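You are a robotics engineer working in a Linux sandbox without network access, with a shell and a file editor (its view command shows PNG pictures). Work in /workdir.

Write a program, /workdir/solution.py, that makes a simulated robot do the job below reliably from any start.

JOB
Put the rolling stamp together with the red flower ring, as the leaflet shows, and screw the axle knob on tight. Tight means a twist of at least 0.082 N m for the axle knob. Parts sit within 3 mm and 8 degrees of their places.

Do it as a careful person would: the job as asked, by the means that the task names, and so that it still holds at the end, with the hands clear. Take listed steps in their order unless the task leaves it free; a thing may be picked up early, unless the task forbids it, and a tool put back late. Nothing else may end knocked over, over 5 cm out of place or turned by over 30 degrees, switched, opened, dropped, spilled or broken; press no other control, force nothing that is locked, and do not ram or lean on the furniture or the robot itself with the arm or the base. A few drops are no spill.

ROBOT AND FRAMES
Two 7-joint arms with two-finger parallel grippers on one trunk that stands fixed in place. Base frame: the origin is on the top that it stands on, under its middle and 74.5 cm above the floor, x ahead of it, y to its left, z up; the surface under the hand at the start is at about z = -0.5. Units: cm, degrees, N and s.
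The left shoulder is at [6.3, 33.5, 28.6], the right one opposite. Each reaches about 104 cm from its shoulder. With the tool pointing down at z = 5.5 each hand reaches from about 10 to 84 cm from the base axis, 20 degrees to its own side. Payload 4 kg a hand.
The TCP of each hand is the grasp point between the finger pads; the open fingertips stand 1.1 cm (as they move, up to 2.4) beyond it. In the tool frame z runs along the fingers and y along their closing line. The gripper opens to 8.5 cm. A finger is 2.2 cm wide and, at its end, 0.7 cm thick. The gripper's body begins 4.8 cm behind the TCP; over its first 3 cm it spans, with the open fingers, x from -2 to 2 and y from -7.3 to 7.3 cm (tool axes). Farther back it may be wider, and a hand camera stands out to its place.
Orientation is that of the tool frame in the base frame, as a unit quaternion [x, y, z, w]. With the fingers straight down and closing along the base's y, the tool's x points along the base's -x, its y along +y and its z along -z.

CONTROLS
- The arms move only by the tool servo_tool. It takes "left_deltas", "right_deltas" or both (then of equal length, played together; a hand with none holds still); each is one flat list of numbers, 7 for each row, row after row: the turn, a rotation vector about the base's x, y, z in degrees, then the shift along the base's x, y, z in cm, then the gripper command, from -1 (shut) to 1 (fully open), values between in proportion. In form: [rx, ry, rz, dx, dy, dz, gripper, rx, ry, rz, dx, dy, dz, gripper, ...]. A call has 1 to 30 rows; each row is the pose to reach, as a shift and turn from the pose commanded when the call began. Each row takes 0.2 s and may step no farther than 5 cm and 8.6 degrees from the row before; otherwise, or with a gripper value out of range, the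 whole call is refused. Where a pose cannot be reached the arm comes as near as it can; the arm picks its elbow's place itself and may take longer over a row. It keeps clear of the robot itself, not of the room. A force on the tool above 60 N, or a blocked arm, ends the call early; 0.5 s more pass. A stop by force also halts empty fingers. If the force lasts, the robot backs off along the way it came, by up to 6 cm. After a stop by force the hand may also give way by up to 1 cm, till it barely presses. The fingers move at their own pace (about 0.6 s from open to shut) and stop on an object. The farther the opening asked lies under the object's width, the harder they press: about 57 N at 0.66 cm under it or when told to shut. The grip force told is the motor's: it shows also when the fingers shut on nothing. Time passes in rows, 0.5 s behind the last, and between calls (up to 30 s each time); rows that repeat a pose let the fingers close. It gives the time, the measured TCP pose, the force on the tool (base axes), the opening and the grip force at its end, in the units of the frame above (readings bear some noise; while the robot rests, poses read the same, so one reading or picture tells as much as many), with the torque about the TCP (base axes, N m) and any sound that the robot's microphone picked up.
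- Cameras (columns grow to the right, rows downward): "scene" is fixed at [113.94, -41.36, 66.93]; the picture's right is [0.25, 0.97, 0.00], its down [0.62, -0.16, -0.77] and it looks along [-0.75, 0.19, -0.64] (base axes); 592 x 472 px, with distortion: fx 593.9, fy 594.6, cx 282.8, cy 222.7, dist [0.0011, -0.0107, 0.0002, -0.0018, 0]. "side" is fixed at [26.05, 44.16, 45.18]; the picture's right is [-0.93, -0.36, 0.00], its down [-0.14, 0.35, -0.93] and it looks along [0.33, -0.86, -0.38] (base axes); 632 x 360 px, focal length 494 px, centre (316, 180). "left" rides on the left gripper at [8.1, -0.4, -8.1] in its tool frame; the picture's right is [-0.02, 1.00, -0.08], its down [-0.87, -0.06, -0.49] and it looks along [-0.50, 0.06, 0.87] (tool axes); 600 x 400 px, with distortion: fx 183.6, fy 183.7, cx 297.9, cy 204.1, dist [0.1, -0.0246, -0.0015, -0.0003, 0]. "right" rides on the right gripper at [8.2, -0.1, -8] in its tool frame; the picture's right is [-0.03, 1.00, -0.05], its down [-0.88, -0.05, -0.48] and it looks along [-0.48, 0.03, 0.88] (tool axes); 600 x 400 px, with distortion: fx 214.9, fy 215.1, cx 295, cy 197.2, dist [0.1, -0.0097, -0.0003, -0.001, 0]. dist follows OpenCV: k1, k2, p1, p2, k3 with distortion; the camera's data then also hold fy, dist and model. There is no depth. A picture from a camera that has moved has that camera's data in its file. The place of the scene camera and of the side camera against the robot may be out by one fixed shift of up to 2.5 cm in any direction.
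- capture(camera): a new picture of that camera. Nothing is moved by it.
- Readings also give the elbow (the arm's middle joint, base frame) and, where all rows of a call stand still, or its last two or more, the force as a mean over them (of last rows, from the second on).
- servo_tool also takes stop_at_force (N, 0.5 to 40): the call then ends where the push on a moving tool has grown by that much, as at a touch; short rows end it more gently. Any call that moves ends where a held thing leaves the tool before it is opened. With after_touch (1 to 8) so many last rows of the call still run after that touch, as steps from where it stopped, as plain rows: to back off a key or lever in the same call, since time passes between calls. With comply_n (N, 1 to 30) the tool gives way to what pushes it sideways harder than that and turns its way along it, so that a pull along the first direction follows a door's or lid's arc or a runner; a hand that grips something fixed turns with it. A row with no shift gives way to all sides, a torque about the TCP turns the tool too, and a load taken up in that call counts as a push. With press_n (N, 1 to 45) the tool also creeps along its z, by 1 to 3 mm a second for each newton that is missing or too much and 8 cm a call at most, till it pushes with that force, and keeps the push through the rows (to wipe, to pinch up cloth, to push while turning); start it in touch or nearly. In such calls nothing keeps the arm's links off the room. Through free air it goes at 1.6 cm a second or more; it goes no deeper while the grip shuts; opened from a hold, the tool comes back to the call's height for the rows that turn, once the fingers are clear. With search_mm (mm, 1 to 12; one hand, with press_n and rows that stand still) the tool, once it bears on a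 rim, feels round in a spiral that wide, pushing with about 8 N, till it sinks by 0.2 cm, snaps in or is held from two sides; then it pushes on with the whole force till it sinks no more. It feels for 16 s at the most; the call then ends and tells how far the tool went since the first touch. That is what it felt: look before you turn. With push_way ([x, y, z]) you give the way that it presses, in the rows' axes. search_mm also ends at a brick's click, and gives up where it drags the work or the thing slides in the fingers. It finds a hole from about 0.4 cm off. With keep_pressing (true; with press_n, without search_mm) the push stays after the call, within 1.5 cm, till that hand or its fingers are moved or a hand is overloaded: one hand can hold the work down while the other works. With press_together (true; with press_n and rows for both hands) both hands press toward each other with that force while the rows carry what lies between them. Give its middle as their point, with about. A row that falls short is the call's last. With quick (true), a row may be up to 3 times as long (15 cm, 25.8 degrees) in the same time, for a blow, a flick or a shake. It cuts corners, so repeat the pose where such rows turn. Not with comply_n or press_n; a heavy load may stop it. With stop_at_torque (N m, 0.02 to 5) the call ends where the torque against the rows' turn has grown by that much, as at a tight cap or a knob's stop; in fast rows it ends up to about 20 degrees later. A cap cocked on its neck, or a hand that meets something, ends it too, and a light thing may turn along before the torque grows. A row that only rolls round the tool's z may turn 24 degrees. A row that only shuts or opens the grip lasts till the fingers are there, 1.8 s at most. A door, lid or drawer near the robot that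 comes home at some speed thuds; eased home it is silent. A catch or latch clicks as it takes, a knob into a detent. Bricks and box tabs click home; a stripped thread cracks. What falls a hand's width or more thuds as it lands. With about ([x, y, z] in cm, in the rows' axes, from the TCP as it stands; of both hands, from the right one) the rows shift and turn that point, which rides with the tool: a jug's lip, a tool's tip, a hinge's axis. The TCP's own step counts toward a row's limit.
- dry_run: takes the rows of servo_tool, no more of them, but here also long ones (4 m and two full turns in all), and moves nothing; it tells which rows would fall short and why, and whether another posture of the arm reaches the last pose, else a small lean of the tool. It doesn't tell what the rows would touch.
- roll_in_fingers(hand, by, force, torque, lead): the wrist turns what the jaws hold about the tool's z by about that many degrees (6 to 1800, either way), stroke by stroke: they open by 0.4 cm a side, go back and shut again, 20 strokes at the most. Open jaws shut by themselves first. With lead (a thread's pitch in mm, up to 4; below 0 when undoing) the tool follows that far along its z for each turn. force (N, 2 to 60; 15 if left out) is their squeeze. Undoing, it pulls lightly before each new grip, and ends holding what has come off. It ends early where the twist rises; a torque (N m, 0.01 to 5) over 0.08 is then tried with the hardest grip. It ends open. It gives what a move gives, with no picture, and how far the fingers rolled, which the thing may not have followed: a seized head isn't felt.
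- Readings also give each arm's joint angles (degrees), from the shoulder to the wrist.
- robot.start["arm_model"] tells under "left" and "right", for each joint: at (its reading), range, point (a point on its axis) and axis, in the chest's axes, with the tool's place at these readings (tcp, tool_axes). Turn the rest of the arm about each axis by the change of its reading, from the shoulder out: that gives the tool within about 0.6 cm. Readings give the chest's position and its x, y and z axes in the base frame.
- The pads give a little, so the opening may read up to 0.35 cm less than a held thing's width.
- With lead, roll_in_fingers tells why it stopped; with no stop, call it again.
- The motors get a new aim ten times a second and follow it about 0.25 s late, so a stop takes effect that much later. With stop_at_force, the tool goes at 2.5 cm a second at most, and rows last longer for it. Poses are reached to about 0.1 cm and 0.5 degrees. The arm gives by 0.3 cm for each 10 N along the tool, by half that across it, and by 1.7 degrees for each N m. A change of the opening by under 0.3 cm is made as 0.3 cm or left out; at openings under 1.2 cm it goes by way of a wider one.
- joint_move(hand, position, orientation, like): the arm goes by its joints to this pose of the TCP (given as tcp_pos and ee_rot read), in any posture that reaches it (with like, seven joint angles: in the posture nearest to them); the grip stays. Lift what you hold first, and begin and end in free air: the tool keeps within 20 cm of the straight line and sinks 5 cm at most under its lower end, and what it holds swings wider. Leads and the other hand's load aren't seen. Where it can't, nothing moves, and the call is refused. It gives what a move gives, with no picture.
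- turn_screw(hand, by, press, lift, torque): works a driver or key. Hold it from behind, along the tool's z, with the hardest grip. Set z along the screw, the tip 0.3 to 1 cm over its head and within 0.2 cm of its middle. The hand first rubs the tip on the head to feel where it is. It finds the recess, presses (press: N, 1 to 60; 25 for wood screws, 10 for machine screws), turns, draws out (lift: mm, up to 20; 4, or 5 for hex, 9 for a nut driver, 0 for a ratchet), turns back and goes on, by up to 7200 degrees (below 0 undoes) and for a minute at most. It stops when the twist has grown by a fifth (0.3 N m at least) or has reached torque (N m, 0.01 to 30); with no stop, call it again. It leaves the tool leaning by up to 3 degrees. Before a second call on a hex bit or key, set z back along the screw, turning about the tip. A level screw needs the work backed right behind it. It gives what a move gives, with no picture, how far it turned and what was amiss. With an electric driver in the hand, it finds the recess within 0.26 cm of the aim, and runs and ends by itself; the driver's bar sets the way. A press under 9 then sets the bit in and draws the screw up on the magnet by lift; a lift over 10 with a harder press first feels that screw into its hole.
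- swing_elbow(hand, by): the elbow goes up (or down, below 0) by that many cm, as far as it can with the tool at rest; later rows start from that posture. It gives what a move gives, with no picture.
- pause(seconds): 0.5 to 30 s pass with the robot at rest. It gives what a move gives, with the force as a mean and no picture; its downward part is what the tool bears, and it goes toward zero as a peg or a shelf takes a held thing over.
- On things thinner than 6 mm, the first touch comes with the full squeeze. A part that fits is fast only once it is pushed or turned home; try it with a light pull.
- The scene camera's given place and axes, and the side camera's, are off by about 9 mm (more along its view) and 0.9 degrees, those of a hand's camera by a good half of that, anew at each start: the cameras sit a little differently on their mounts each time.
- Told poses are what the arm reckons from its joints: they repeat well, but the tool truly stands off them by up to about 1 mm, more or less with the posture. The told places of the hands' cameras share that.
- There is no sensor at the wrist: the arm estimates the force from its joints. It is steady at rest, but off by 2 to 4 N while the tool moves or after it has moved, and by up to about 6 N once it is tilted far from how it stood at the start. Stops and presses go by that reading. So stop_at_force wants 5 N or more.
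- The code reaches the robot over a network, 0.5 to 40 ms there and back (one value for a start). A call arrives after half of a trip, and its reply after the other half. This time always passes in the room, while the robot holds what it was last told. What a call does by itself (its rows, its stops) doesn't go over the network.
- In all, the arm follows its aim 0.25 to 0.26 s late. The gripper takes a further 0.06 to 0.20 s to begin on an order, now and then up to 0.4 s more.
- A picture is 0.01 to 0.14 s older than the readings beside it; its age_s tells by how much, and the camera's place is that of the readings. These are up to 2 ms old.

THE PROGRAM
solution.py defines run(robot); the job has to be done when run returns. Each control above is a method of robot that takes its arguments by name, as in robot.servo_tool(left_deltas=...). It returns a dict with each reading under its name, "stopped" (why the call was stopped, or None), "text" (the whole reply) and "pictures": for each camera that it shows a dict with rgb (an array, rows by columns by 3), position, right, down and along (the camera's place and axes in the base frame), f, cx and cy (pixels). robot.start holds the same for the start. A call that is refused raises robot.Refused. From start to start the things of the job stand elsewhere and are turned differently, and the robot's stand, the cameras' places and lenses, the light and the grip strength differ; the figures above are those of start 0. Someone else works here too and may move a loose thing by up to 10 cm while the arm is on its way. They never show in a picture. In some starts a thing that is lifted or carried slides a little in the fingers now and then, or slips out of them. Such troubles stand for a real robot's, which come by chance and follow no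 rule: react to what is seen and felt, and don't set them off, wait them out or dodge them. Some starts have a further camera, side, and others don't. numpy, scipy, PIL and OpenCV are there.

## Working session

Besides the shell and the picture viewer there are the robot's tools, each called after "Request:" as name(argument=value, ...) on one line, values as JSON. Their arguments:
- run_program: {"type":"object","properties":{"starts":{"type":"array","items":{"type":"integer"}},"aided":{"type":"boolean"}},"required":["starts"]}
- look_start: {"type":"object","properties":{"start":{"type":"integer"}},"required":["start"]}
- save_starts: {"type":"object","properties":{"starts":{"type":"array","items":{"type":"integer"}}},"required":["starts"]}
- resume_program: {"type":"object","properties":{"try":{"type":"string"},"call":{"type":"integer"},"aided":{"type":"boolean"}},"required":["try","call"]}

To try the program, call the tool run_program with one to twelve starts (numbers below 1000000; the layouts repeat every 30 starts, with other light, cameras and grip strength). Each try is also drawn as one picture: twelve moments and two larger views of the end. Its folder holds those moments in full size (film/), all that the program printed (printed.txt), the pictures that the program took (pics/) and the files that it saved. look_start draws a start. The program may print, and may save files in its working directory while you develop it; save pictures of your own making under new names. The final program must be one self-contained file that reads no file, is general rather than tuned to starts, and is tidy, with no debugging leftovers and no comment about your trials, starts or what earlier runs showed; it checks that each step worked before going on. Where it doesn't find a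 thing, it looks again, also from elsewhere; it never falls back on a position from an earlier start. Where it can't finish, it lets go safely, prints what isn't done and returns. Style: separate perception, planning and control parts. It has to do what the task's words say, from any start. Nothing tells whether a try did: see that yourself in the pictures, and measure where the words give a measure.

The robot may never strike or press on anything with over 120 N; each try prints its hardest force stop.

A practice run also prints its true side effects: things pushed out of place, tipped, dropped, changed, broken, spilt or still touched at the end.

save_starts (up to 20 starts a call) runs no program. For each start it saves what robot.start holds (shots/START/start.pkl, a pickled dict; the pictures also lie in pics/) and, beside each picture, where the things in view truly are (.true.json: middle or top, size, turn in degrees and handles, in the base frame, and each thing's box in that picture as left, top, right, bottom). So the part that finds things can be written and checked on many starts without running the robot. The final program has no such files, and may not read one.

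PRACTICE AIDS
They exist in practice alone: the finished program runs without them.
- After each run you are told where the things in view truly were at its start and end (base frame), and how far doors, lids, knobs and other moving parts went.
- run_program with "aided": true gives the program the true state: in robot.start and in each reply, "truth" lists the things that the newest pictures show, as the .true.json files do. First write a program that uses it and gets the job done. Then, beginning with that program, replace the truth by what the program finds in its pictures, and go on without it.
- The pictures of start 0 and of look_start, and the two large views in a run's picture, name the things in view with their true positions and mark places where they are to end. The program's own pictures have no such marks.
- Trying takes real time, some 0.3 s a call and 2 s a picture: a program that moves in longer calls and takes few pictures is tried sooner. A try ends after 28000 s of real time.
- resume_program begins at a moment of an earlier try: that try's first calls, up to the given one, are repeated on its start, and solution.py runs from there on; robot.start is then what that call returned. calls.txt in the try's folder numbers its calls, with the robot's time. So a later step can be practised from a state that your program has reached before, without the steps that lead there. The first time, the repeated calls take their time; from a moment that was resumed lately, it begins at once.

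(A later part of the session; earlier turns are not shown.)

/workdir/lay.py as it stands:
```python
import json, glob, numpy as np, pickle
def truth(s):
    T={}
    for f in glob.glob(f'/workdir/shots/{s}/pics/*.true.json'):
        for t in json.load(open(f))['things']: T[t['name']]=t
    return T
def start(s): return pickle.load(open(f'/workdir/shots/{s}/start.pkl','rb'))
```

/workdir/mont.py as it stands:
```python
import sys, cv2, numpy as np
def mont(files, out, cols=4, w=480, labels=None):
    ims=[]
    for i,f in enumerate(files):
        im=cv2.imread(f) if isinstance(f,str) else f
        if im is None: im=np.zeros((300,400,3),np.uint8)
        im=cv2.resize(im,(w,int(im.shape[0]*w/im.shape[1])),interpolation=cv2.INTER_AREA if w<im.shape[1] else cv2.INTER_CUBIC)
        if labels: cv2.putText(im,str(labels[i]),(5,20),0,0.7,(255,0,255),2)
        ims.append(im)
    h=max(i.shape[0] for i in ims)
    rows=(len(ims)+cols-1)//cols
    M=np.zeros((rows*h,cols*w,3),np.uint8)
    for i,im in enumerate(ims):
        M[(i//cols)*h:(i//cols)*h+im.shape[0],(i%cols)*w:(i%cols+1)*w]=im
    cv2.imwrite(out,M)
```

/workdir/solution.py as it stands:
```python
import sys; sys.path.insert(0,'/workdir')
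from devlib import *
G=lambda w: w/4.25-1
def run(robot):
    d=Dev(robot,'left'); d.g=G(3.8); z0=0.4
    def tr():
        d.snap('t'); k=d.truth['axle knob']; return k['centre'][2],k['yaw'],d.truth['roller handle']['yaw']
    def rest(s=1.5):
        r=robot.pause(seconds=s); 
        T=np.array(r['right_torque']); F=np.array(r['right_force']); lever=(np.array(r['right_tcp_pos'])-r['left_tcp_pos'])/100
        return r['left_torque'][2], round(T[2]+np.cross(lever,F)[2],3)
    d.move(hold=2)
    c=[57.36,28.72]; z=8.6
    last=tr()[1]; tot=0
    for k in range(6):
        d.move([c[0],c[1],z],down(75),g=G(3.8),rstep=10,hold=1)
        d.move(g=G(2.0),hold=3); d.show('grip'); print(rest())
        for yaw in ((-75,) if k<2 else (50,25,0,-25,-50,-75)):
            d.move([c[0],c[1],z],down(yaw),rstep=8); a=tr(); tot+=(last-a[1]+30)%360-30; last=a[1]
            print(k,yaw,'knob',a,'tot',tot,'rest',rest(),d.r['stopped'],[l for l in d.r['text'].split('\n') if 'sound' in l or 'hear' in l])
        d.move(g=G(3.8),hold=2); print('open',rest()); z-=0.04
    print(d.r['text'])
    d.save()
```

View /workdir/v/a.png

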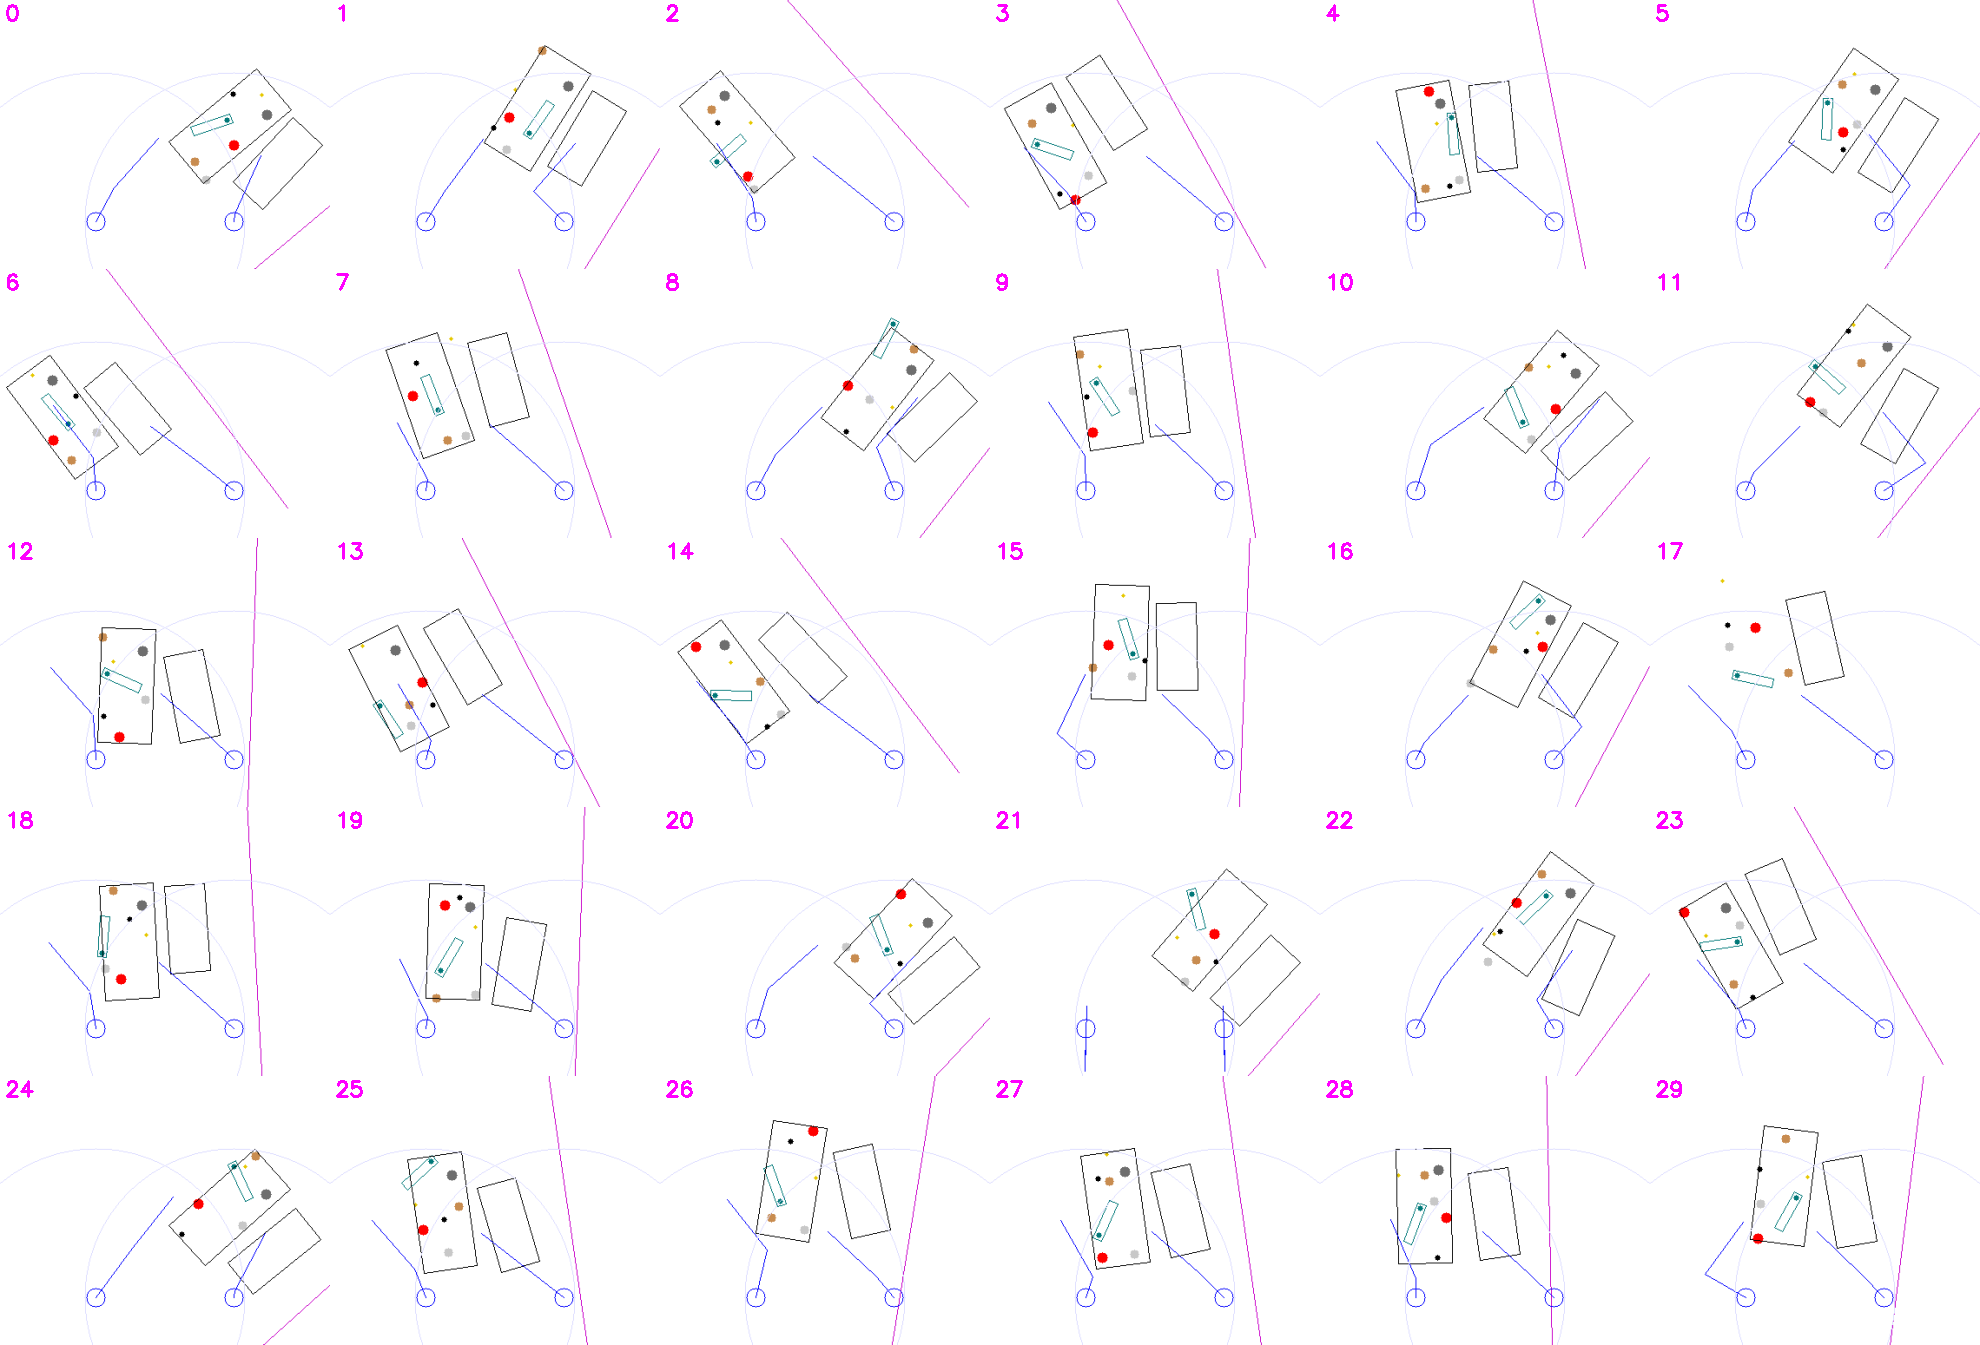

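```bash
cd /workdir && cat > /tmp/lf.py <<'E'
import sys; sys.path.insert(0,'/workdir')
import pickle,cv2,numpy as np
from lay import *
from mont import mont
def proj(pic,P):
    R=np.array([pic['right'],pic['down'],pic['along']]).T
    q=(P-pic['position'])@R; x,y=q[...,0]/q[...,2],q[...,1]/q[...,2]
    k1,k2,p1,p2,k3=pic.get('dist',np.zeros(5)); r2=x*x+y*y; s=1+r2*(k1+r2*(k2+r2*k3))
    return np.stack([pic['f']*(x*s+2*p1*x*y+p2*(r2+2*x*x))+pic['cx'],pic.get('fy',pic['f'])*(y*s+p1*(r2+2*y*y)+2*p2*x*y)+pic['cy']],-1)
L=pickle.load(open('/workdir/runs/004_start9/log.pkl','rb'))
items=[(e['pic'],e['truth']['rolling stamp leaflet']) for e in L if 'leaf' in e['tag']]
for s,c in ((25,'scene'),(3,'scene'),(26,'scene'),(15,'scene')): items.append((start(s)['pictures'][c],truth(s)['rolling stamp leaflet']))
ims=[]
for pic,t in items:
    im=cv2.resize(pic['rgb'][...,::-1].copy(),None,fx=2,fy=2,interpolation=cv2.INTER_CUBIC)
    a=np.radians(t['yaw']); u=np.array([np.cos(a),np.sin(a),0]); v=np.array([-u[1],u[0],0]); c=np.r_[t['centre'][:2],t['foot_top_z'][0]]
    def line(A,B,col):
        P=proj(pic,np.linspace(A,B,20))*2+0.5; cv2.polylines(im,[P.astype(np.int32)],False,col,1)
    F=lambda i,j,z:c+i*21*u+j*v+np.array([0,0,z])
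    for i in(1,-1):
        line(F(i,-9.65,0),F(i,9.65,0),(0,255,0)); line(F(i,-9.65,0),F(i,4.4,26.4),(255,0,255))
    for j,z in((-9.65,0),(9.65,0),(4.4,26.4)): line(F(1,j,z),F(-1,j,z),(0,255,0))
    ims.append(im)
mont(ims,'/workdir/v/a.png',3,660)
E
python /tmp/lf.py
```

```text
(no output)
```

View /workdir/v/a.png

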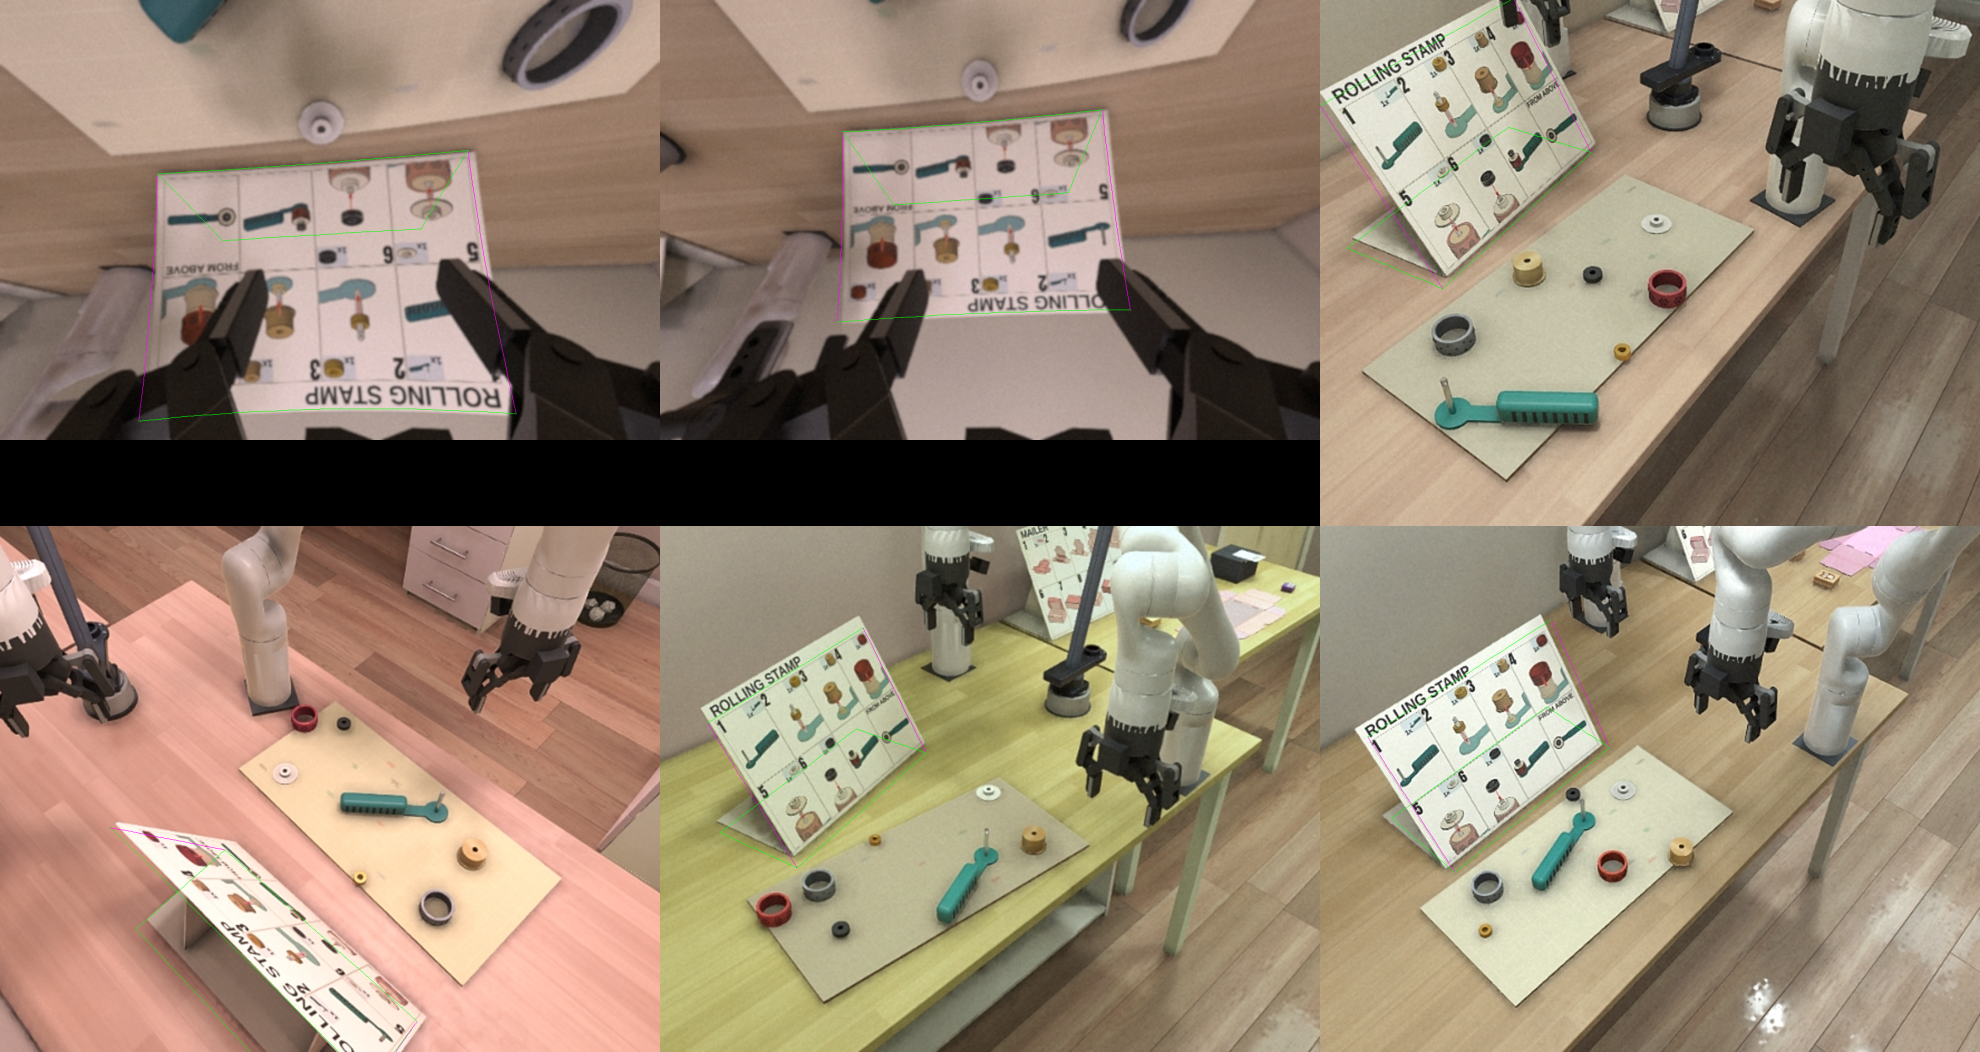

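```bash
cd /workdir && python - <<'E'
import pickle,cv2,numpy as np
from mont import mont
L=pickle.load(open('/workdir/runs/009_start9/log.pkl','rb'))
print([e['tag'] for e in L])
ims=[e['pic']['rgb'][60:330,150:450,::-1].copy() for e in L if e['pic']['rgb'].shape[0]==400]
lab=[e['tag'] for e in L if e['pic']['rgb'].shape[0]==400]
k=[i for i,l in enumerate(lab) if any(w in l for w in('pre','look','done'))]
mont([ims[i] for i in k],'/workdir/v/a.png',5,390,[lab[i] for i in k])
E
```

```text
['a', 'a', 'a', 'spacer pre', 'spacer grip', 'spacer look', 'spacer down', 't', 'a', 'a', 'a', 'roller drum pre', 'roller drum grip', 'roller drum look', 'roller drum down', 't', 'a', 'a', 'a', 'flower ring pre', 'flower ring grip', 'flower ring look', 'flower ring down', 't', 'a', 'a', 'a', 'side disc pre', 'side disc grip', 'side disc look', 'side disc down', 't', 'a', 'a', 'a', 'axle knob pre', 'axle knob grip', 'axle knob look', 't']
```

View /workdir/v/a.png

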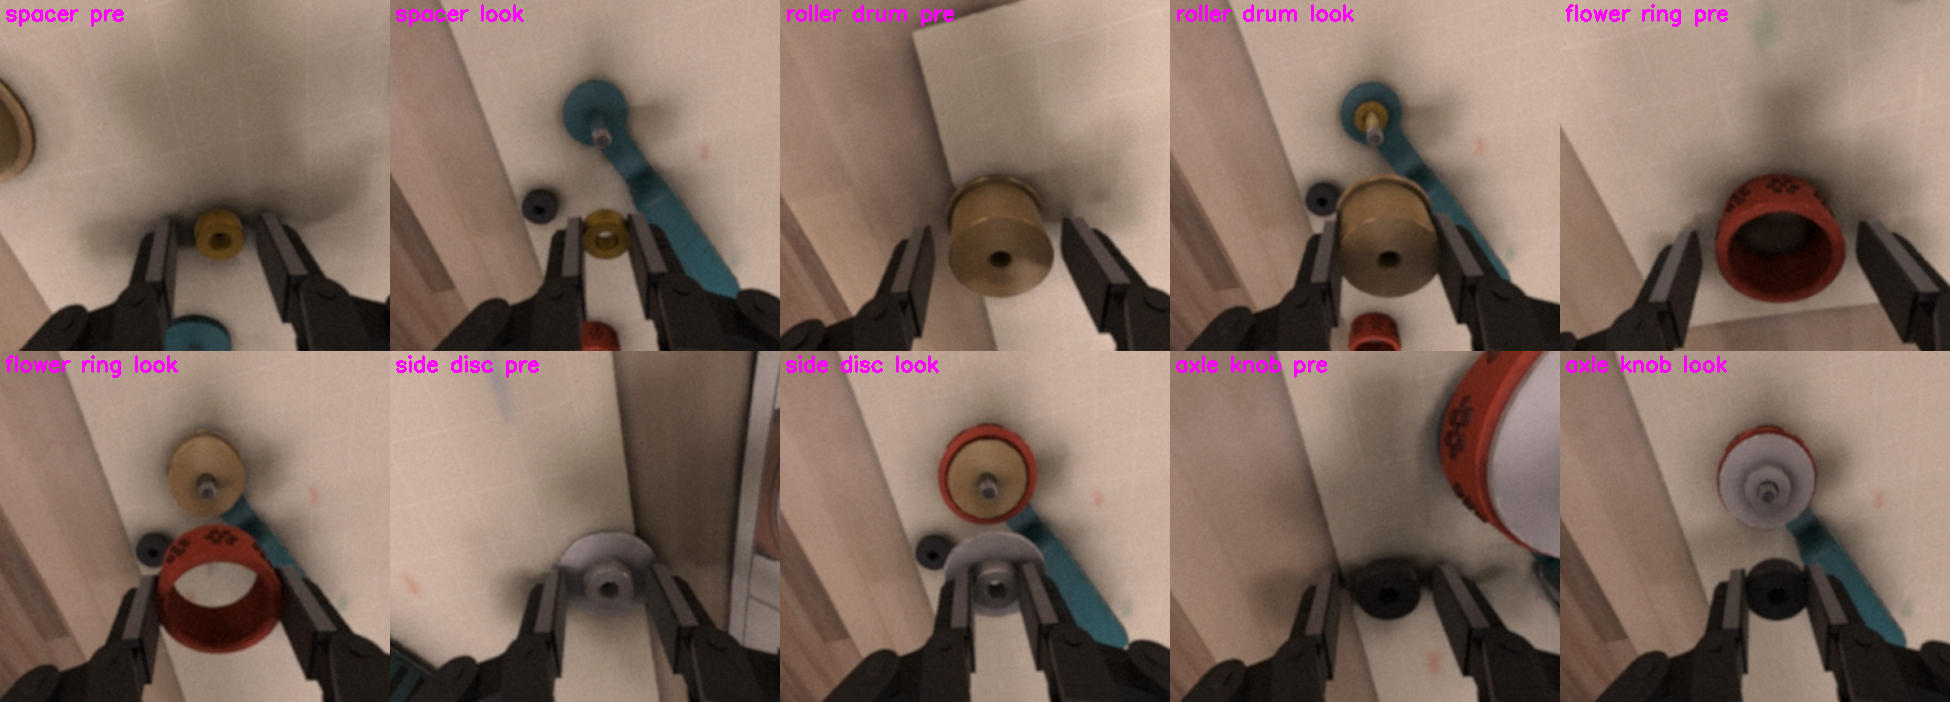

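```bash
cd /workdir && python - <<'E'
import pickle,cv2,numpy as np
from mont import mont
L=pickle.load(open('/workdir/runs/004_start9/log.pkl','rb'))
k=[e for e in L if e['tag'] in('handle','axle side')]
mont([e['pic']['rgb'][...,::-1].copy() for e in k],'/workdir/v/a.png',3,660,[e['tag'] for e in k])
from lay import *
for s in range(30):
    T=truth(s); b=T.get('project board'); 
    print(s,[(n,t['tilt'],t['foot_top_z']) for n,t in T.items() if b and n not in('project board','rolling stamp leaflet') and (t['tilt'] or abs(t['foot_top_z'][0]-b['foot_top_z'][1])>0.15)])
E
```

```text
0 []
1 [('spacer', 24, [-0.2, 1.7])]
2 []
3 []
4 []
5 []
6 []
7 [('spacer', 0, [-0.4, 0.6])]
8 []
9 []
10 []
11 []
12 []
13 []
14 []
15 []
16 [('side disc', 15, [-0.5, 2.4])]
17 []
18 []
19 []
20 [('side disc', 13, [-0.8, 1.8])]
21 []
22 [('side disc', 0, [-0.9, 0.3])]
23 []
24 []
25 []
26 []
27 []
28 []
29 []
```

View /workdir/v/a.png

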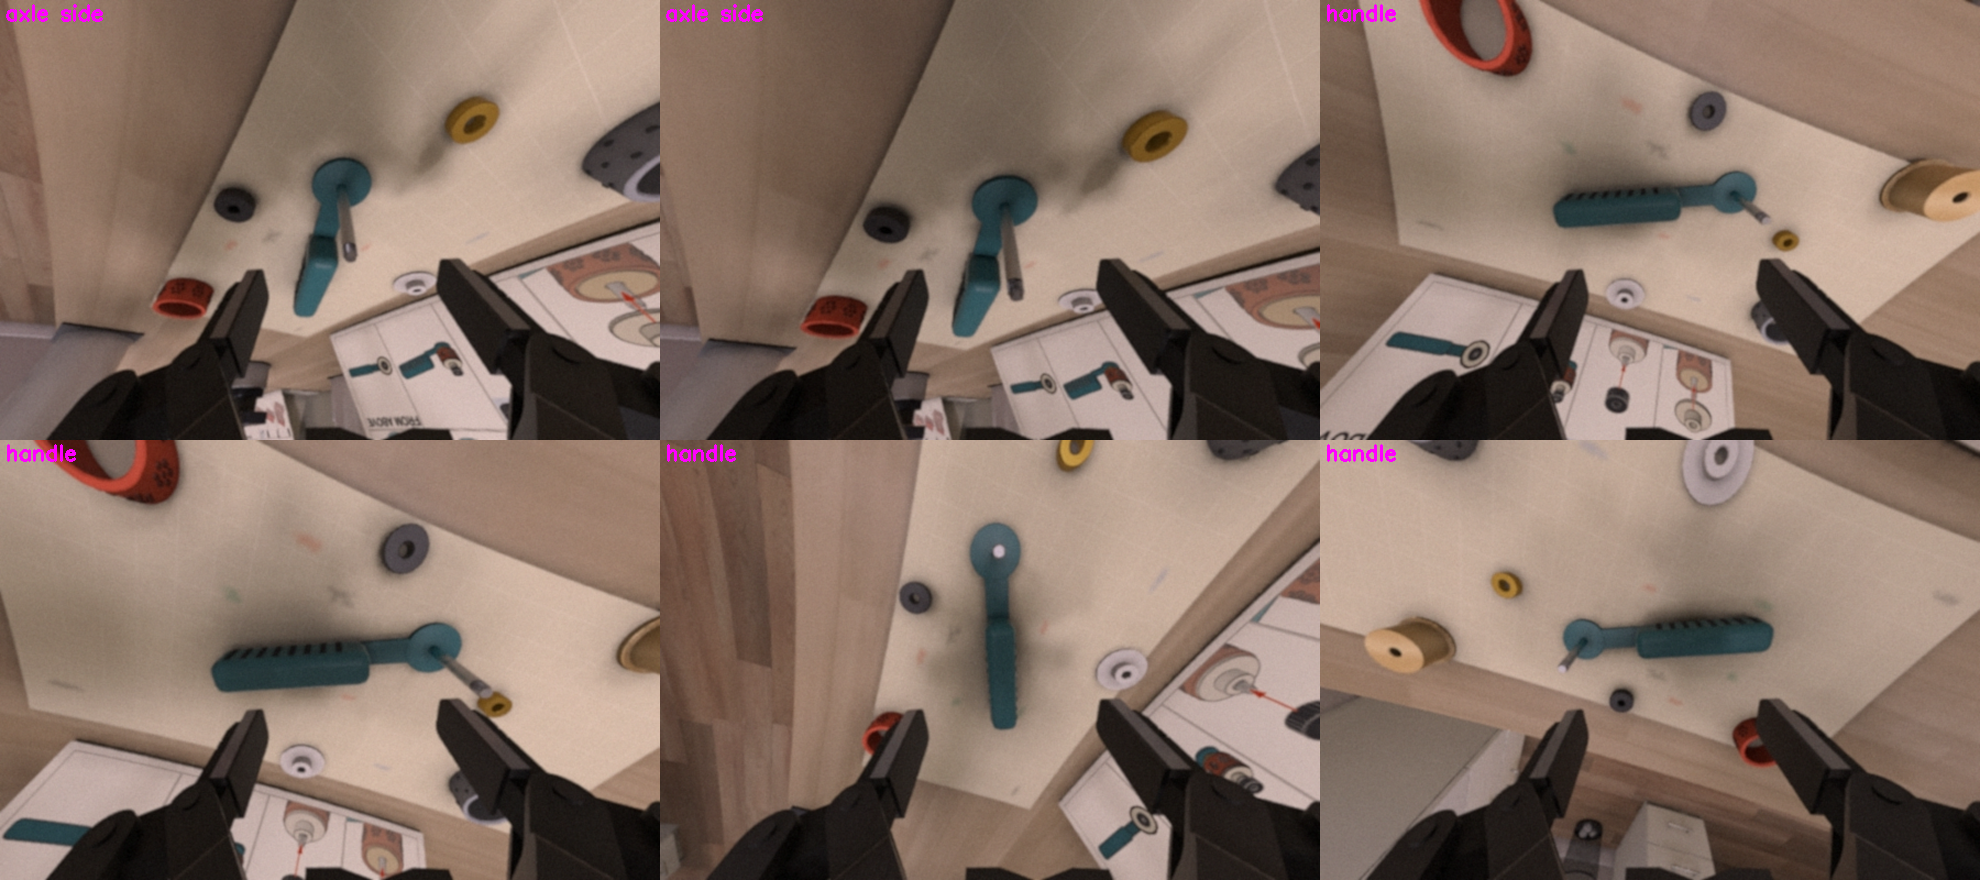

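```bash
mkdir -p /workdir/src && cd /workdir && cat > src/a_head.py <<'E'
"""Put the rolling stamp together with the red flower ring and screw its axle knob tight.

Units are cm, degrees, N and N m, in the robot's base frame unless said otherwise.
The parts of this file: things (what is known of them), perception, planning, control, the job.
"""
import itertools
from dataclasses import dataclass, field, replace

import cv2
import numpy as np
from scipy.ndimage import map_coordinates
from scipy.optimize import least_squares
from scipy.spatial.transform import Rotation

UP = np.array([0.0, 0.0, 1.0])


class Trouble(Exception):
    """A step did not work out."""


def vec(*values):
    return np.array(values, float)


def norm(v):
    return np.linalg.norm(v, axis=-1)


def way(angle):
    """The level unit vector at this angle from the x axis."""
    return vec(np.cos(np.radians(angle)), np.sin(np.radians(angle)), 0)


def bearing(v):
    return np.degrees(np.arctan2(v[1], v[0]))


def wrap(angle):
    return (angle + 180) % 360 - 180


def turn(rotation_vector):
    return cv2.Rodrigues(np.radians(np.asarray(rotation_vector, float)))[0]


def turn_vector(matrix):
    return Rotation.from_matrix(matrix).as_rotvec(degrees=True)


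def angle_between(a, b):
    return np.degrees(np.arccos(np.clip(a @ b / norm(a) / norm(b), -1, 1)))


@dataclass(frozen=True)
class Frame:
    """The place of a rigid thing: its origin, and its axes as columns."""
    at: np.ndarray
    axes: np.ndarray = field(default_factory=lambda: np.eye(3))

    @staticmethod
    def level(at, yaw=0.0):
        return Frame(np.array(at, float), turn(yaw * UP))

    @property
    def yaw(self):
        return bearing(self.axes[:, 0])

    @property
    def tilt(self):
        return angle_between(self.axes[:, 2], UP)

    def out(self, points):
        return np.asarray(points) @ self.axes.T + self.at

    def into(self, points):
        return (np.asarray(points) - self.at) @ self.axes

    def shifted(self, by):
        return Frame(self.at + by, self.axes)

    def inverse(self):
        return Frame(-self.at @ self.axes, self.axes.T)

    def __matmul__(self, other):
        return Frame(self.out(other.at), self.axes @ other.axes)
E
cat > /tmp/mk.py <<'E'
E
cat > src/b_things.py <<'E'


# ======================================================================================
# Things
# ======================================================================================

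@dataclass(frozen=True)
class Shape:
    """A body in its own frame (z up from the middle of its foot).

    tubes: (outer radius, bore radius, bottom, top), round about z.
    bars: (x from, x to, half width, bottom, top, corner radius), along x.
    """
    tubes: tuple
    bars: tuple = ()

    @property
    def radius(self):
        return max(tube[0] for tube in self.tubes)

    @property
    def height(self):
        return max(tube[3] for tube in self.tubes)

    def raised(self, by):
        return Shape(tuple((r, bore, z0 + by, z1 + by) for r, bore, z0, z1 in self.tubes))

    def __add__(self, other):
        return Shape(self.tubes + other.tubes, self.bars + other.bars)


@dataclass(frozen=True)
class Part:
    name: str
    shape: Shape
    seat: float = 0.0       # height of its foot above the handle's when it is in place
    width: float = 0.0      # where the fingers take it
    tips: float = 0.0       # height of the fingertips above its foot
    squeeze: float = 0.0    # how far under its width the jaws are set


AXLE_RADIUS, AXLE_TOP = 0.4, 6.65
HANDLE = Part('handle', Shape(((2.2, 0, 0, 0.5), (AXLE_RADIUS, 0, 0.5, AXLE_TOP)),
                              ((1.9, 6.5, 1.1, 0, 0.5, 0.0), (6.5, 17.5, 1.4, 0, 3.2, 0.6))),
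              width=2.8, tips=0.7, squeeze=0.5)
SPACER = Part('spacer', Shape(((1.06, 0.46, 0, 1.0),)), 0.5, 2.12, 0.2, 0.45)
DRUM = Part('drum', Shape(((2.43, 0, 0, 0.4), (2.1, 0.43, 0.4, 3.1))), 1.5, 4.2, 1.4, 0.45)
RING = Part('flower ring', Shape(((2.65, 2.15, 0, 2.6),)), 1.9, 5.3, 1.2, 0.15)
DISC = Part('side disc', Shape(((2.44, 0, 0, 0.3), (1.1, 0.43, 0.3, 1.2))), 4.6, 2.2, 0.45, 0.45)
KNOB = Part('axle knob', Shape(((1.4, 0.4, 0, 1.3),)), 5.85, 2.8, 0.25, 0.45)
SPARE_RING = Part('dot ring', RING.shape)
ASSEMBLY_ORDER = (SPACER, DRUM, RING, DISC, KNOB)

BOARD_HALF, BOARD_THICKNESS = vec(27.5, 13.0), 0.7
LEAFLET_HALF_WIDTH, LEAFLET_LENGTH, LEAFLET_LEAN, LEAFLET_DEPTH = 21.0, 30.0, 28.0, 19.3


def fingertip_reach(opening):
    """How far the fingertips stand beyond the TCP; they swing on links of 5.7 cm."""
    return np.sqrt(5.7 ** 2 - ((opening - 1.3) / 2) ** 2) - 3.27
E
cat > src/c_vision.py <<'E'


# ======================================================================================
# Perception: pictures, outlines and fits
# ======================================================================================

class Mount:
    """How a camera truly sits against its told place: a turn and a shift in its own axes."""

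    def __init__(self):
        self.error = np.zeros(6)


class View:
    """A picture with its camera, and a map of the direction and distinctness of its edges."""

    def __init__(self, picture, mount=None, tool=None, opening=None):
        u, _, v = np.linalg.svd(np.array([picture['right'], picture['down'], picture['along']]).T)
        self.told = Frame(np.array(picture['position'], float), u @ v)
        self.focal = vec(picture['f'], picture.get('fy', picture['f']))
        self.centre = vec(picture['cx'], picture['cy'])
        self.distortion = picture.get('dist', np.zeros(5))
        self.mount = mount or Mount()
        self.tool = tool
        self.rgb = cv2.GaussianBlur(np.asarray(picture['rgb'], np.float32), (0, 0), 0.7)
        self.edges = self._edge_map()
        self.clear = np.ones(self.rgb.shape[:2], np.uint8)
        self.clear[:3] = self.clear[-3:] = self.clear[:, :3] = self.clear[:, -3:] = 0
        if tool is not None:
            self._mask_fingers(opening)

    @property
    def camera(self):
        return self.told @ Frame(self.mount.error[3:], turn(self.mount.error[:3]))

    def project(self, points):
        """Pixels of these points; far outside the picture for those the lens does not cover."""
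        local = self.camera.into(points)
        depth = np.maximum(local[..., 2], 1e-3)
        x, y = local[..., 0] / depth, local[..., 1] / depth
        k1, k2, p1, p2, k3 = self.distortion
        r2 = np.minimum(x * x + y * y, 3.5)
        gain = 1 + r2 * (k1 + r2 * (k2 + r2 * k3))
        bent = np.stack([x * gain + 2 * p1 * x * y + p2 * (r2 + 2 * x * x),
                         y * gain + 2 * p2 * x * y + p1 * (r2 + 2 * y * y)], -1)
        return np.clip(bent * self.focal + self.centre, -5000, 5000)

    def normals(self, points, tangents):
        """Pixels of these edge points, and the unit normals of the edges there."""
        pixels = self.project(points)
        along = self.project(points + 0.02 * tangents) - pixels
        along /= norm(along)[..., None] + 1e-9
        return pixels, along[..., ::-1] * (1, -1)

    def scale(self, point):
        """Pixels for each cm at this point."""
        return self.focal[0] / max(self.camera.into(point)[2], 1.0)

    def sees(self, pixels):
        return self._nearest(self.clear, pixels) > 0

    def colours(self, pixels):
        return np.stack([map_coordinates(self.rgb[..., channel], [pixels[..., 1], pixels[..., 0]],
                                         order=1, mode='nearest') for channel in range(3)], -1)

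    def edge_support(self, pixels, normals):
        """1 on a distinct edge with this normal, -1 on one across it, 0 where there is none."""
        edges = self._nearest(self.edges, pixels)
        nx, ny = normals[..., 0], normals[..., 1]
        return edges[..., 0] * (nx * nx - ny * ny) + edges[..., 1] * 2 * nx * ny

    @staticmethod
    def _nearest(image, pixels):
        index = np.rint(pixels).astype(int)
        return image[np.clip(index[..., 1], 0, image.shape[0] - 1),
                     np.clip(index[..., 0], 0, image.shape[1] - 1)]

    def _edge_map(self):
        image = np.log(self.rgb + 25)
        gx, gy = cv2.Scharr(image, -1, 1, 0) / 32, cv2.Scharr(image, -1, 0, 1) / 32
        xx, yy, xy = (gx * gx).sum(2), (gy * gy).sum(2), (gx * gy).sum(2)
        energy = xx + yy
        floor = max(4 * np.median(energy), 0.012 ** 2)
        divisor = np.maximum(energy, 0.6 * cv2.dilate(energy, np.ones((3, 3)))) + floor
        return np.dstack([xx - yy, 2 * xy]) / divisor[..., None]

    def _mask_fingers(self, opening):
        tip, inner = fingertip_reach(opening), opening / 2
        pad = ((-1.2, 1.2), (inner - 0.05, inner + 0.85), (tip - 3.8, tip + 0.1))
        link = ((-1.5, 1.5), (inner - 0.4, inner + 3.3), (tip - 6.5, tip - 3.4))
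        knuckle = ((-2.0, 2.0), (0.0, 7.5), (-8.0, -6.0))
        for box, side in itertools.product((pad, link, knuckle), (1, -1)):
            corners = np.array(list(itertools.product(*(np.linspace(*span, 4) for span in box))))
            pixels = self.project(self.tool.out(corners * (1, side, 1)))
            cv2.fillConvexPoly(self.clear, cv2.convexHull(np.rint(pixels).astype(np.int32)), 0)


def inside(shape, points):
    """Which of these points, given in the shape's frame, lie in its material."""
    x, y, z = np.moveaxis(points, -1, 0)
    radial = np.hypot(x, y)
    result = np.zeros(z.shape, bool)
    for radius, bore, z0, z1 in shape.tubes:
        result |= (radial < radius - 0.02) & (radial > bore + 0.02) & (z > z0) & (z < z1 - 0.02)
    for x0, x1, half, z0, z1, corner in shape.bars:
        beyond = np.stack([abs(x - (x0 + x1) / 2) - (x1 - x0) / 2, abs(y) - half,
                           abs(z - (z0 + z1) / 2) - (z1 - z0) / 2], -1) + corner + 0.05
        result |= norm(np.maximum(beyond, 0)) <= corner
    return result


def tube_edges(tube, eye, scale):
    """The edges of a tube that face the eye, each as (points, tangents, outward directions)."""
    radius, bore, z0, z1 = tube
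    off_axis = norm(eye[:2])
    wall_pixels = scale * (z1 - z0) * off_axis / norm(eye - z1 * UP)
    facing, averted = (z1, z0) if eye[2] > (z0 + z1) / 2 else (z0, z1)
    for r, z, kind in ((radius, facing, 'rim'), (radius, averted, 'foot'), (bore, facing, 'bore')):
        angles = np.linspace(0, 2 * np.pi, int(min(max(2.5 * r * scale, 16), 72)), endpoint=False)
        outward = np.stack([np.cos(angles), np.sin(angles), 0 * angles], -1)
        wall_seen = outward @ eye > radius
        keep = {'rim': ~wall_seen | (wall_pixels > 4), 'foot': wall_seen,
                'bore': np.full(len(angles), bore > 0)}[kind]
        yield r * outward[keep] + z * UP, np.cross(UP, outward[keep]), outward[keep], kind == 'bore'
    if off_axis > radius and wall_pixels > 4:
        heights = np.linspace(z0, z1, int(min(wall_pixels / 2.5, 20)) + 2)[1:-1, None]
        for side in (1, -1):
            outward = way(bearing(eye) + side * np.degrees(np.arccos(radius / off_axis)))
            ones = np.ones_like(heights)
            yield radius * outward + heights * UP, ones * UP, ones * outward, False


def bar_edges(bar, eye):
    """The two long edges of a bar as the eye sees them."""
    x0, x1, half, z0, z1, corner = bar
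    angles = np.radians(np.arange(5, 360, 10))
    outward = np.stack([0 * angles, np.cos(angles), np.sin(angles)], -1)
    section = (np.sign(outward) * (0, half - corner, (z1 - z0) / 2 - corner) + corner * outward
               + (z0 + z1) / 2 * UP)
    sight = np.arctan2(section[:, 1] - eye[1], eye[2] - section[:, 2])
    steps = np.arange(x0 + corner + 0.4, x1 - corner, 0.4)[:, None]
    ones = np.ones_like(steps)
    for k in (sight.argmin(), sight.argmax()):
        sideways = vec(0, np.sign(section[k, 1]), 0)
        yield section[k] + steps * (1, 0, 0), ones * (1, 0, 0), ones * sideways, False


@dataclass
class Outline:
    """Points on the edges of a shape that a view shows, in the shape's frame."""
    points: np.ndarray
    tangents: np.ndarray
    outward: np.ndarray
    group: np.ndarray       # edges of one group grow or shrink together

    @staticmethod
    def of(shape, place, view):
        eye = place.into(view.camera.at)
        scale = view.scale(place.out(shape.height / 2 * UP))
        solids = ([tube_edges(tube, eye, scale) for tube in shape.tubes]
                  + [bar_edges(bar, eye) for bar in shape.bars])
        edges = [(points, tangents, outward, np.full(len(points), 2 * k + is_bore))
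                 for k, solid in enumerate(solids) for points, tangents, outward, is_bore in solid]
        whole = Outline(*(np.concatenate(column) for column in zip(*edges)))
        rays = (eye - whole.points) / norm(eye - whole.points)[:, None]
        marched = whole.points[:, None] + np.arange(0.08, 9, 0.12)[:, None] * rays[:, None]
        return whole.only(~inside(shape, marched).any(1))

    def only(self, keep):
        return Outline(self.points[keep], self.tangents[keep], self.outward[keep], self.group[keep])

    def seen(self, place, view):
        return view.normals(place.out(self.points), self.tangents @ place.axes.T)


def support(shape, place, view):
    """How well the picture's edges bear out the shape at this place, from about 0 to 1."""
    pixels, normals = Outline.of(shape, place, view).seen(place, view)
    seen = view.sees(pixels)
    return (view.edge_support(pixels, normals) * seen).sum() / max(seen.sum(), len(seen) / 2, 1)


def best_shift(view, pixels, normals, reach):
    """The shift in the picture, up to reach pixels, that lays an outline best on its edges."""
    steps = np.arange(-int(reach), int(reach) + 1)
    shifts = np.stack(np.meshgrid(steps, steps), -1)
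    moved = pixels + shifts[:, :, None]
    score = (view.edge_support(moved, normals) * view.sees(moved)).mean(-1)
    score = cv2.GaussianBlur(score, (0, 0), 0.7) - 0.05 * (norm(shifts) / max(reach, 1)) ** 2
    return shifts.reshape(-1, 2)[score.argmax()]


def find_edges(view, pixels, normals, reach):
    """The nearby edge along each normal: its pixel, and its weight (0 where there is none)."""
    steps = np.arange(-reach - 0.75, reach + 0.76, 0.25)
    profile = view.colours(pixels[:, None] + steps[:, None] * normals[:, None])
    slope, steps = norm(profile[:, 6:] - profile[:, :-6]) / 1.5, steps[3:-3]
    peaks = (slope[:, 1:-1] >= slope[:, :-2]) & (slope[:, 1:-1] > slope[:, 2:])
    best = (peaks * slope[:, 1:-1] * np.exp(-(steps[1:-1] / reach) ** 2)).argmax(1) + 1
    before, top, after = (slope[np.arange(len(best)), best + k] for k in (-1, 0, 1))
    offset = steps[best] + 0.125 * np.clip((after - before) / (2 * top - before - after + 1e-6), -1, 1)
    found = pixels + offset[:, None] * normals
    aligned = np.clip(view.edge_support(found, normals) * 1.5, 0, 1)
    return found, peaks.any(1) * view.sees(found) * aligned * top / np.hypot(top, 5.0)


def fit(shape, place, views, slack, search=1.2, mount=None):
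    """Move a shape till its outlines lie on the edges of all views.

    slack: the spread of the first guess along and about the axes of the base (3 shifts, 3 turns).
    search: how far off, in cm, an outline is sought in each picture.
    mount: a camera mount to be corrected along with it.
    Returns the place, and the support for it in the worst of the views.
    """
    groups = 2 * (len(shape.tubes) + len(shape.bars))
    spread = np.r_[slack, [0.04] * groups, [0.7] * 3 + [0.5] * 3 if mount else []]
    state = np.zeros(len(spread))
    if mount:
        state[-6:] = mount.error / spread[-6:]

    def apply(state):
        values = state * spread
        if mount:
            mount.error = values[-6:]
        return Frame(place.at + values[:3], turn(values[3:6]) @ place.axes), values[6:6 + groups]

    def model(outline, moved, growth):
        return moved.out(outline.points + growth[outline.group, None] * outline.outward)

    def misfit(state):
        moved, growth = apply(state)
        errors = np.concatenate([
            ((view.project(model(outline, moved, growth)) - found) * normals).sum(1) * weight
            for view, outline, found, normals, weight in matches]) / noise
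        return np.r_[np.sign(errors) * np.sqrt(np.log1p(errors ** 2)), state]

    for shift_reach, edge_reach, noise in ((search, 0, 3.0), (0.2, 2.5, 1.0), (0, 2.0, 0.6), (0, 1.5, 0.5)):
        moved, growth = apply(state)
        matches = []
        for view in views:
            outline = Outline.of(shape, moved, view)
            found, normals = view.normals(model(outline, moved, growth), outline.tangents @ moved.axes.T)
            weight = np.ones(len(found))
            if shift_reach:
                reach = min(shift_reach * view.scale(moved.at), 35)
                found = found + best_shift(view, found, normals, reach)
            if edge_reach:
                found, weight = find_edges(view, found, normals, edge_reach)
            matches.append((view, outline, found, normals, weight))
        state = least_squares(misfit, state, method='lm', max_nfev=8 * len(state)).x
    moved, _ = apply(state)
    return moved, min(support(shape, moved, view) for view in views)
E
cat > build.py <<'E'
import glob,sys
def source(upto='z'):
    return ''.join(open(f).read() for f in sorted(glob.glob('/workdir/src/[a-z]_*.py')) if f.split('/')[-1][0]<=upto)
if __name__=='__main__':
    s=source()
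    if len(sys.argv)>1: s+=''.join('\n\n'+open('/workdir/'+a).read() for a in sys.argv[1:])
    open('/workdir/solution.py','w').write(s); open('/workdir/sol.py','w').write(source())
E
cat > dbg.py <<'E'
import numpy as np, cv2, pickle
from sol import *
from mont import mont
def toolframe(r,h): return Frame(np.array(r[h+'_tcp_pos'],float),Rotation.from_quat(r[h+'_ee_rot']).as_matrix())
def mkview(e,mount):
    h=e['h']; return View(e['pic'],mount,toolframe(e['r'],h),e['r'][h+'_gripper_width'])
def draw(view,shape,place,half=55,k=4,mask=True):
    c=view.project(place.out(shape.height/2*UP)); 
    M=np.float32([[k,0,k*(half-c[0])],[0,k,k*(half-c[1])]])
    im=cv2.warpAffine(np.clip(view.rgb,0,255).astype(np.uint8)[...,::-1].copy(),M,(int(2*half*k),)*2,flags=cv2.INTER_CUBIC)
    im=(255*(im/255.)**0.7).astype(np.uint8)
    if mask:
        m=cv2.warpAffine(view.clear,M,(int(2*half*k),)*2); cs,_=cv2.findContours(m,cv2.RETR_LIST,cv2.CHAIN_APPROX_NONE); cv2.drawContours(im,cs,-1,(255,200,0),1)
    p,n=Outline.of(shape,place,view).seen(place,view)
    for q in (p-c+half)*k: cv2.circle(im,(int(q[0]*4),int(q[1]*4)),4,(0,255,0),-1,cv2.LINE_AA,2)
    return im
E
python build.py; cat > /tmp/t1.py <<'E'
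import sys,time; sys.path.insert(0,'/workdir')
from dbg import *
L=pickle.load(open('/workdir/runs/004_start9/log.pkl','rb'))
N={'spacer':SPACER,'axle knob':KNOB,'flower ring':RING,'roller drum':DRUM,'side disc':DISC,'axle':HANDLE}
ims=[]
for n,p in N.items():
    E=[e for e in L if e['tag']==n or (n=='axle' and e['tag']=='axle side')]
    m=Mount(); V=[mkview(e,m) for e in E]
    t=E[0]['truth']['roller handle' if n=='axle' else n]
    at=vec(*t['centre'][:2],t['foot_top_z'][0])-(7.65*way(t['yaw']) if n=='axle' else 0)
    t0=time.time(); pl,s=fit(p.shape,Frame.level(at,t['yaw']),V,[1,1,1,.01,.01,5],mount=m)
    print(n,(pl.at-at).round(3),round(wrap(pl.yaw-t['yaw']),2),round(s,2),m.error.round(2),round(time.time()-t0,1))
    ims+=[draw(v,p.shape,pl,*((110,2) if n=='axle' else (55,4))) for v in V[-6:]]
mont(ims,'/workdir/v/a.png',6,330)
E
python /tmp/t1.py
```

```text
spacer [ 0.073 -0.108  0.274] -0.09 0.58 [-0.51  0.39  0.28 -0.35  0.22  0.15] 0.2
axle knob [ 0.111 -0.077  0.376] -0.07 0.68 [-0.04  0.    0.08 -0.28  0.36 -0.06] 0.2
flower ring [ 0.06  -0.004  0.257] -0.11 0.84 [ 0.61 -0.14  0.35 -0.24  0.48  0.03] 0.4
roller drum [ 0.07  -0.101  0.106] 0.35 0.64 [ 0.51  0.03  0.31 -0.28  0.39  0.16] 0.5
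side disc [ 0.035 -0.09   0.088] 0.02 0.53 [ 0.8  -0.67 -0.05 -0.11  0.46  0.2 ] 0.3
axle [ 0.133 -0.142  0.092] -0.63 0.64 [ 0.16 -0.37  0.34 -0.18  0.33  0.2 ] 0.5
```

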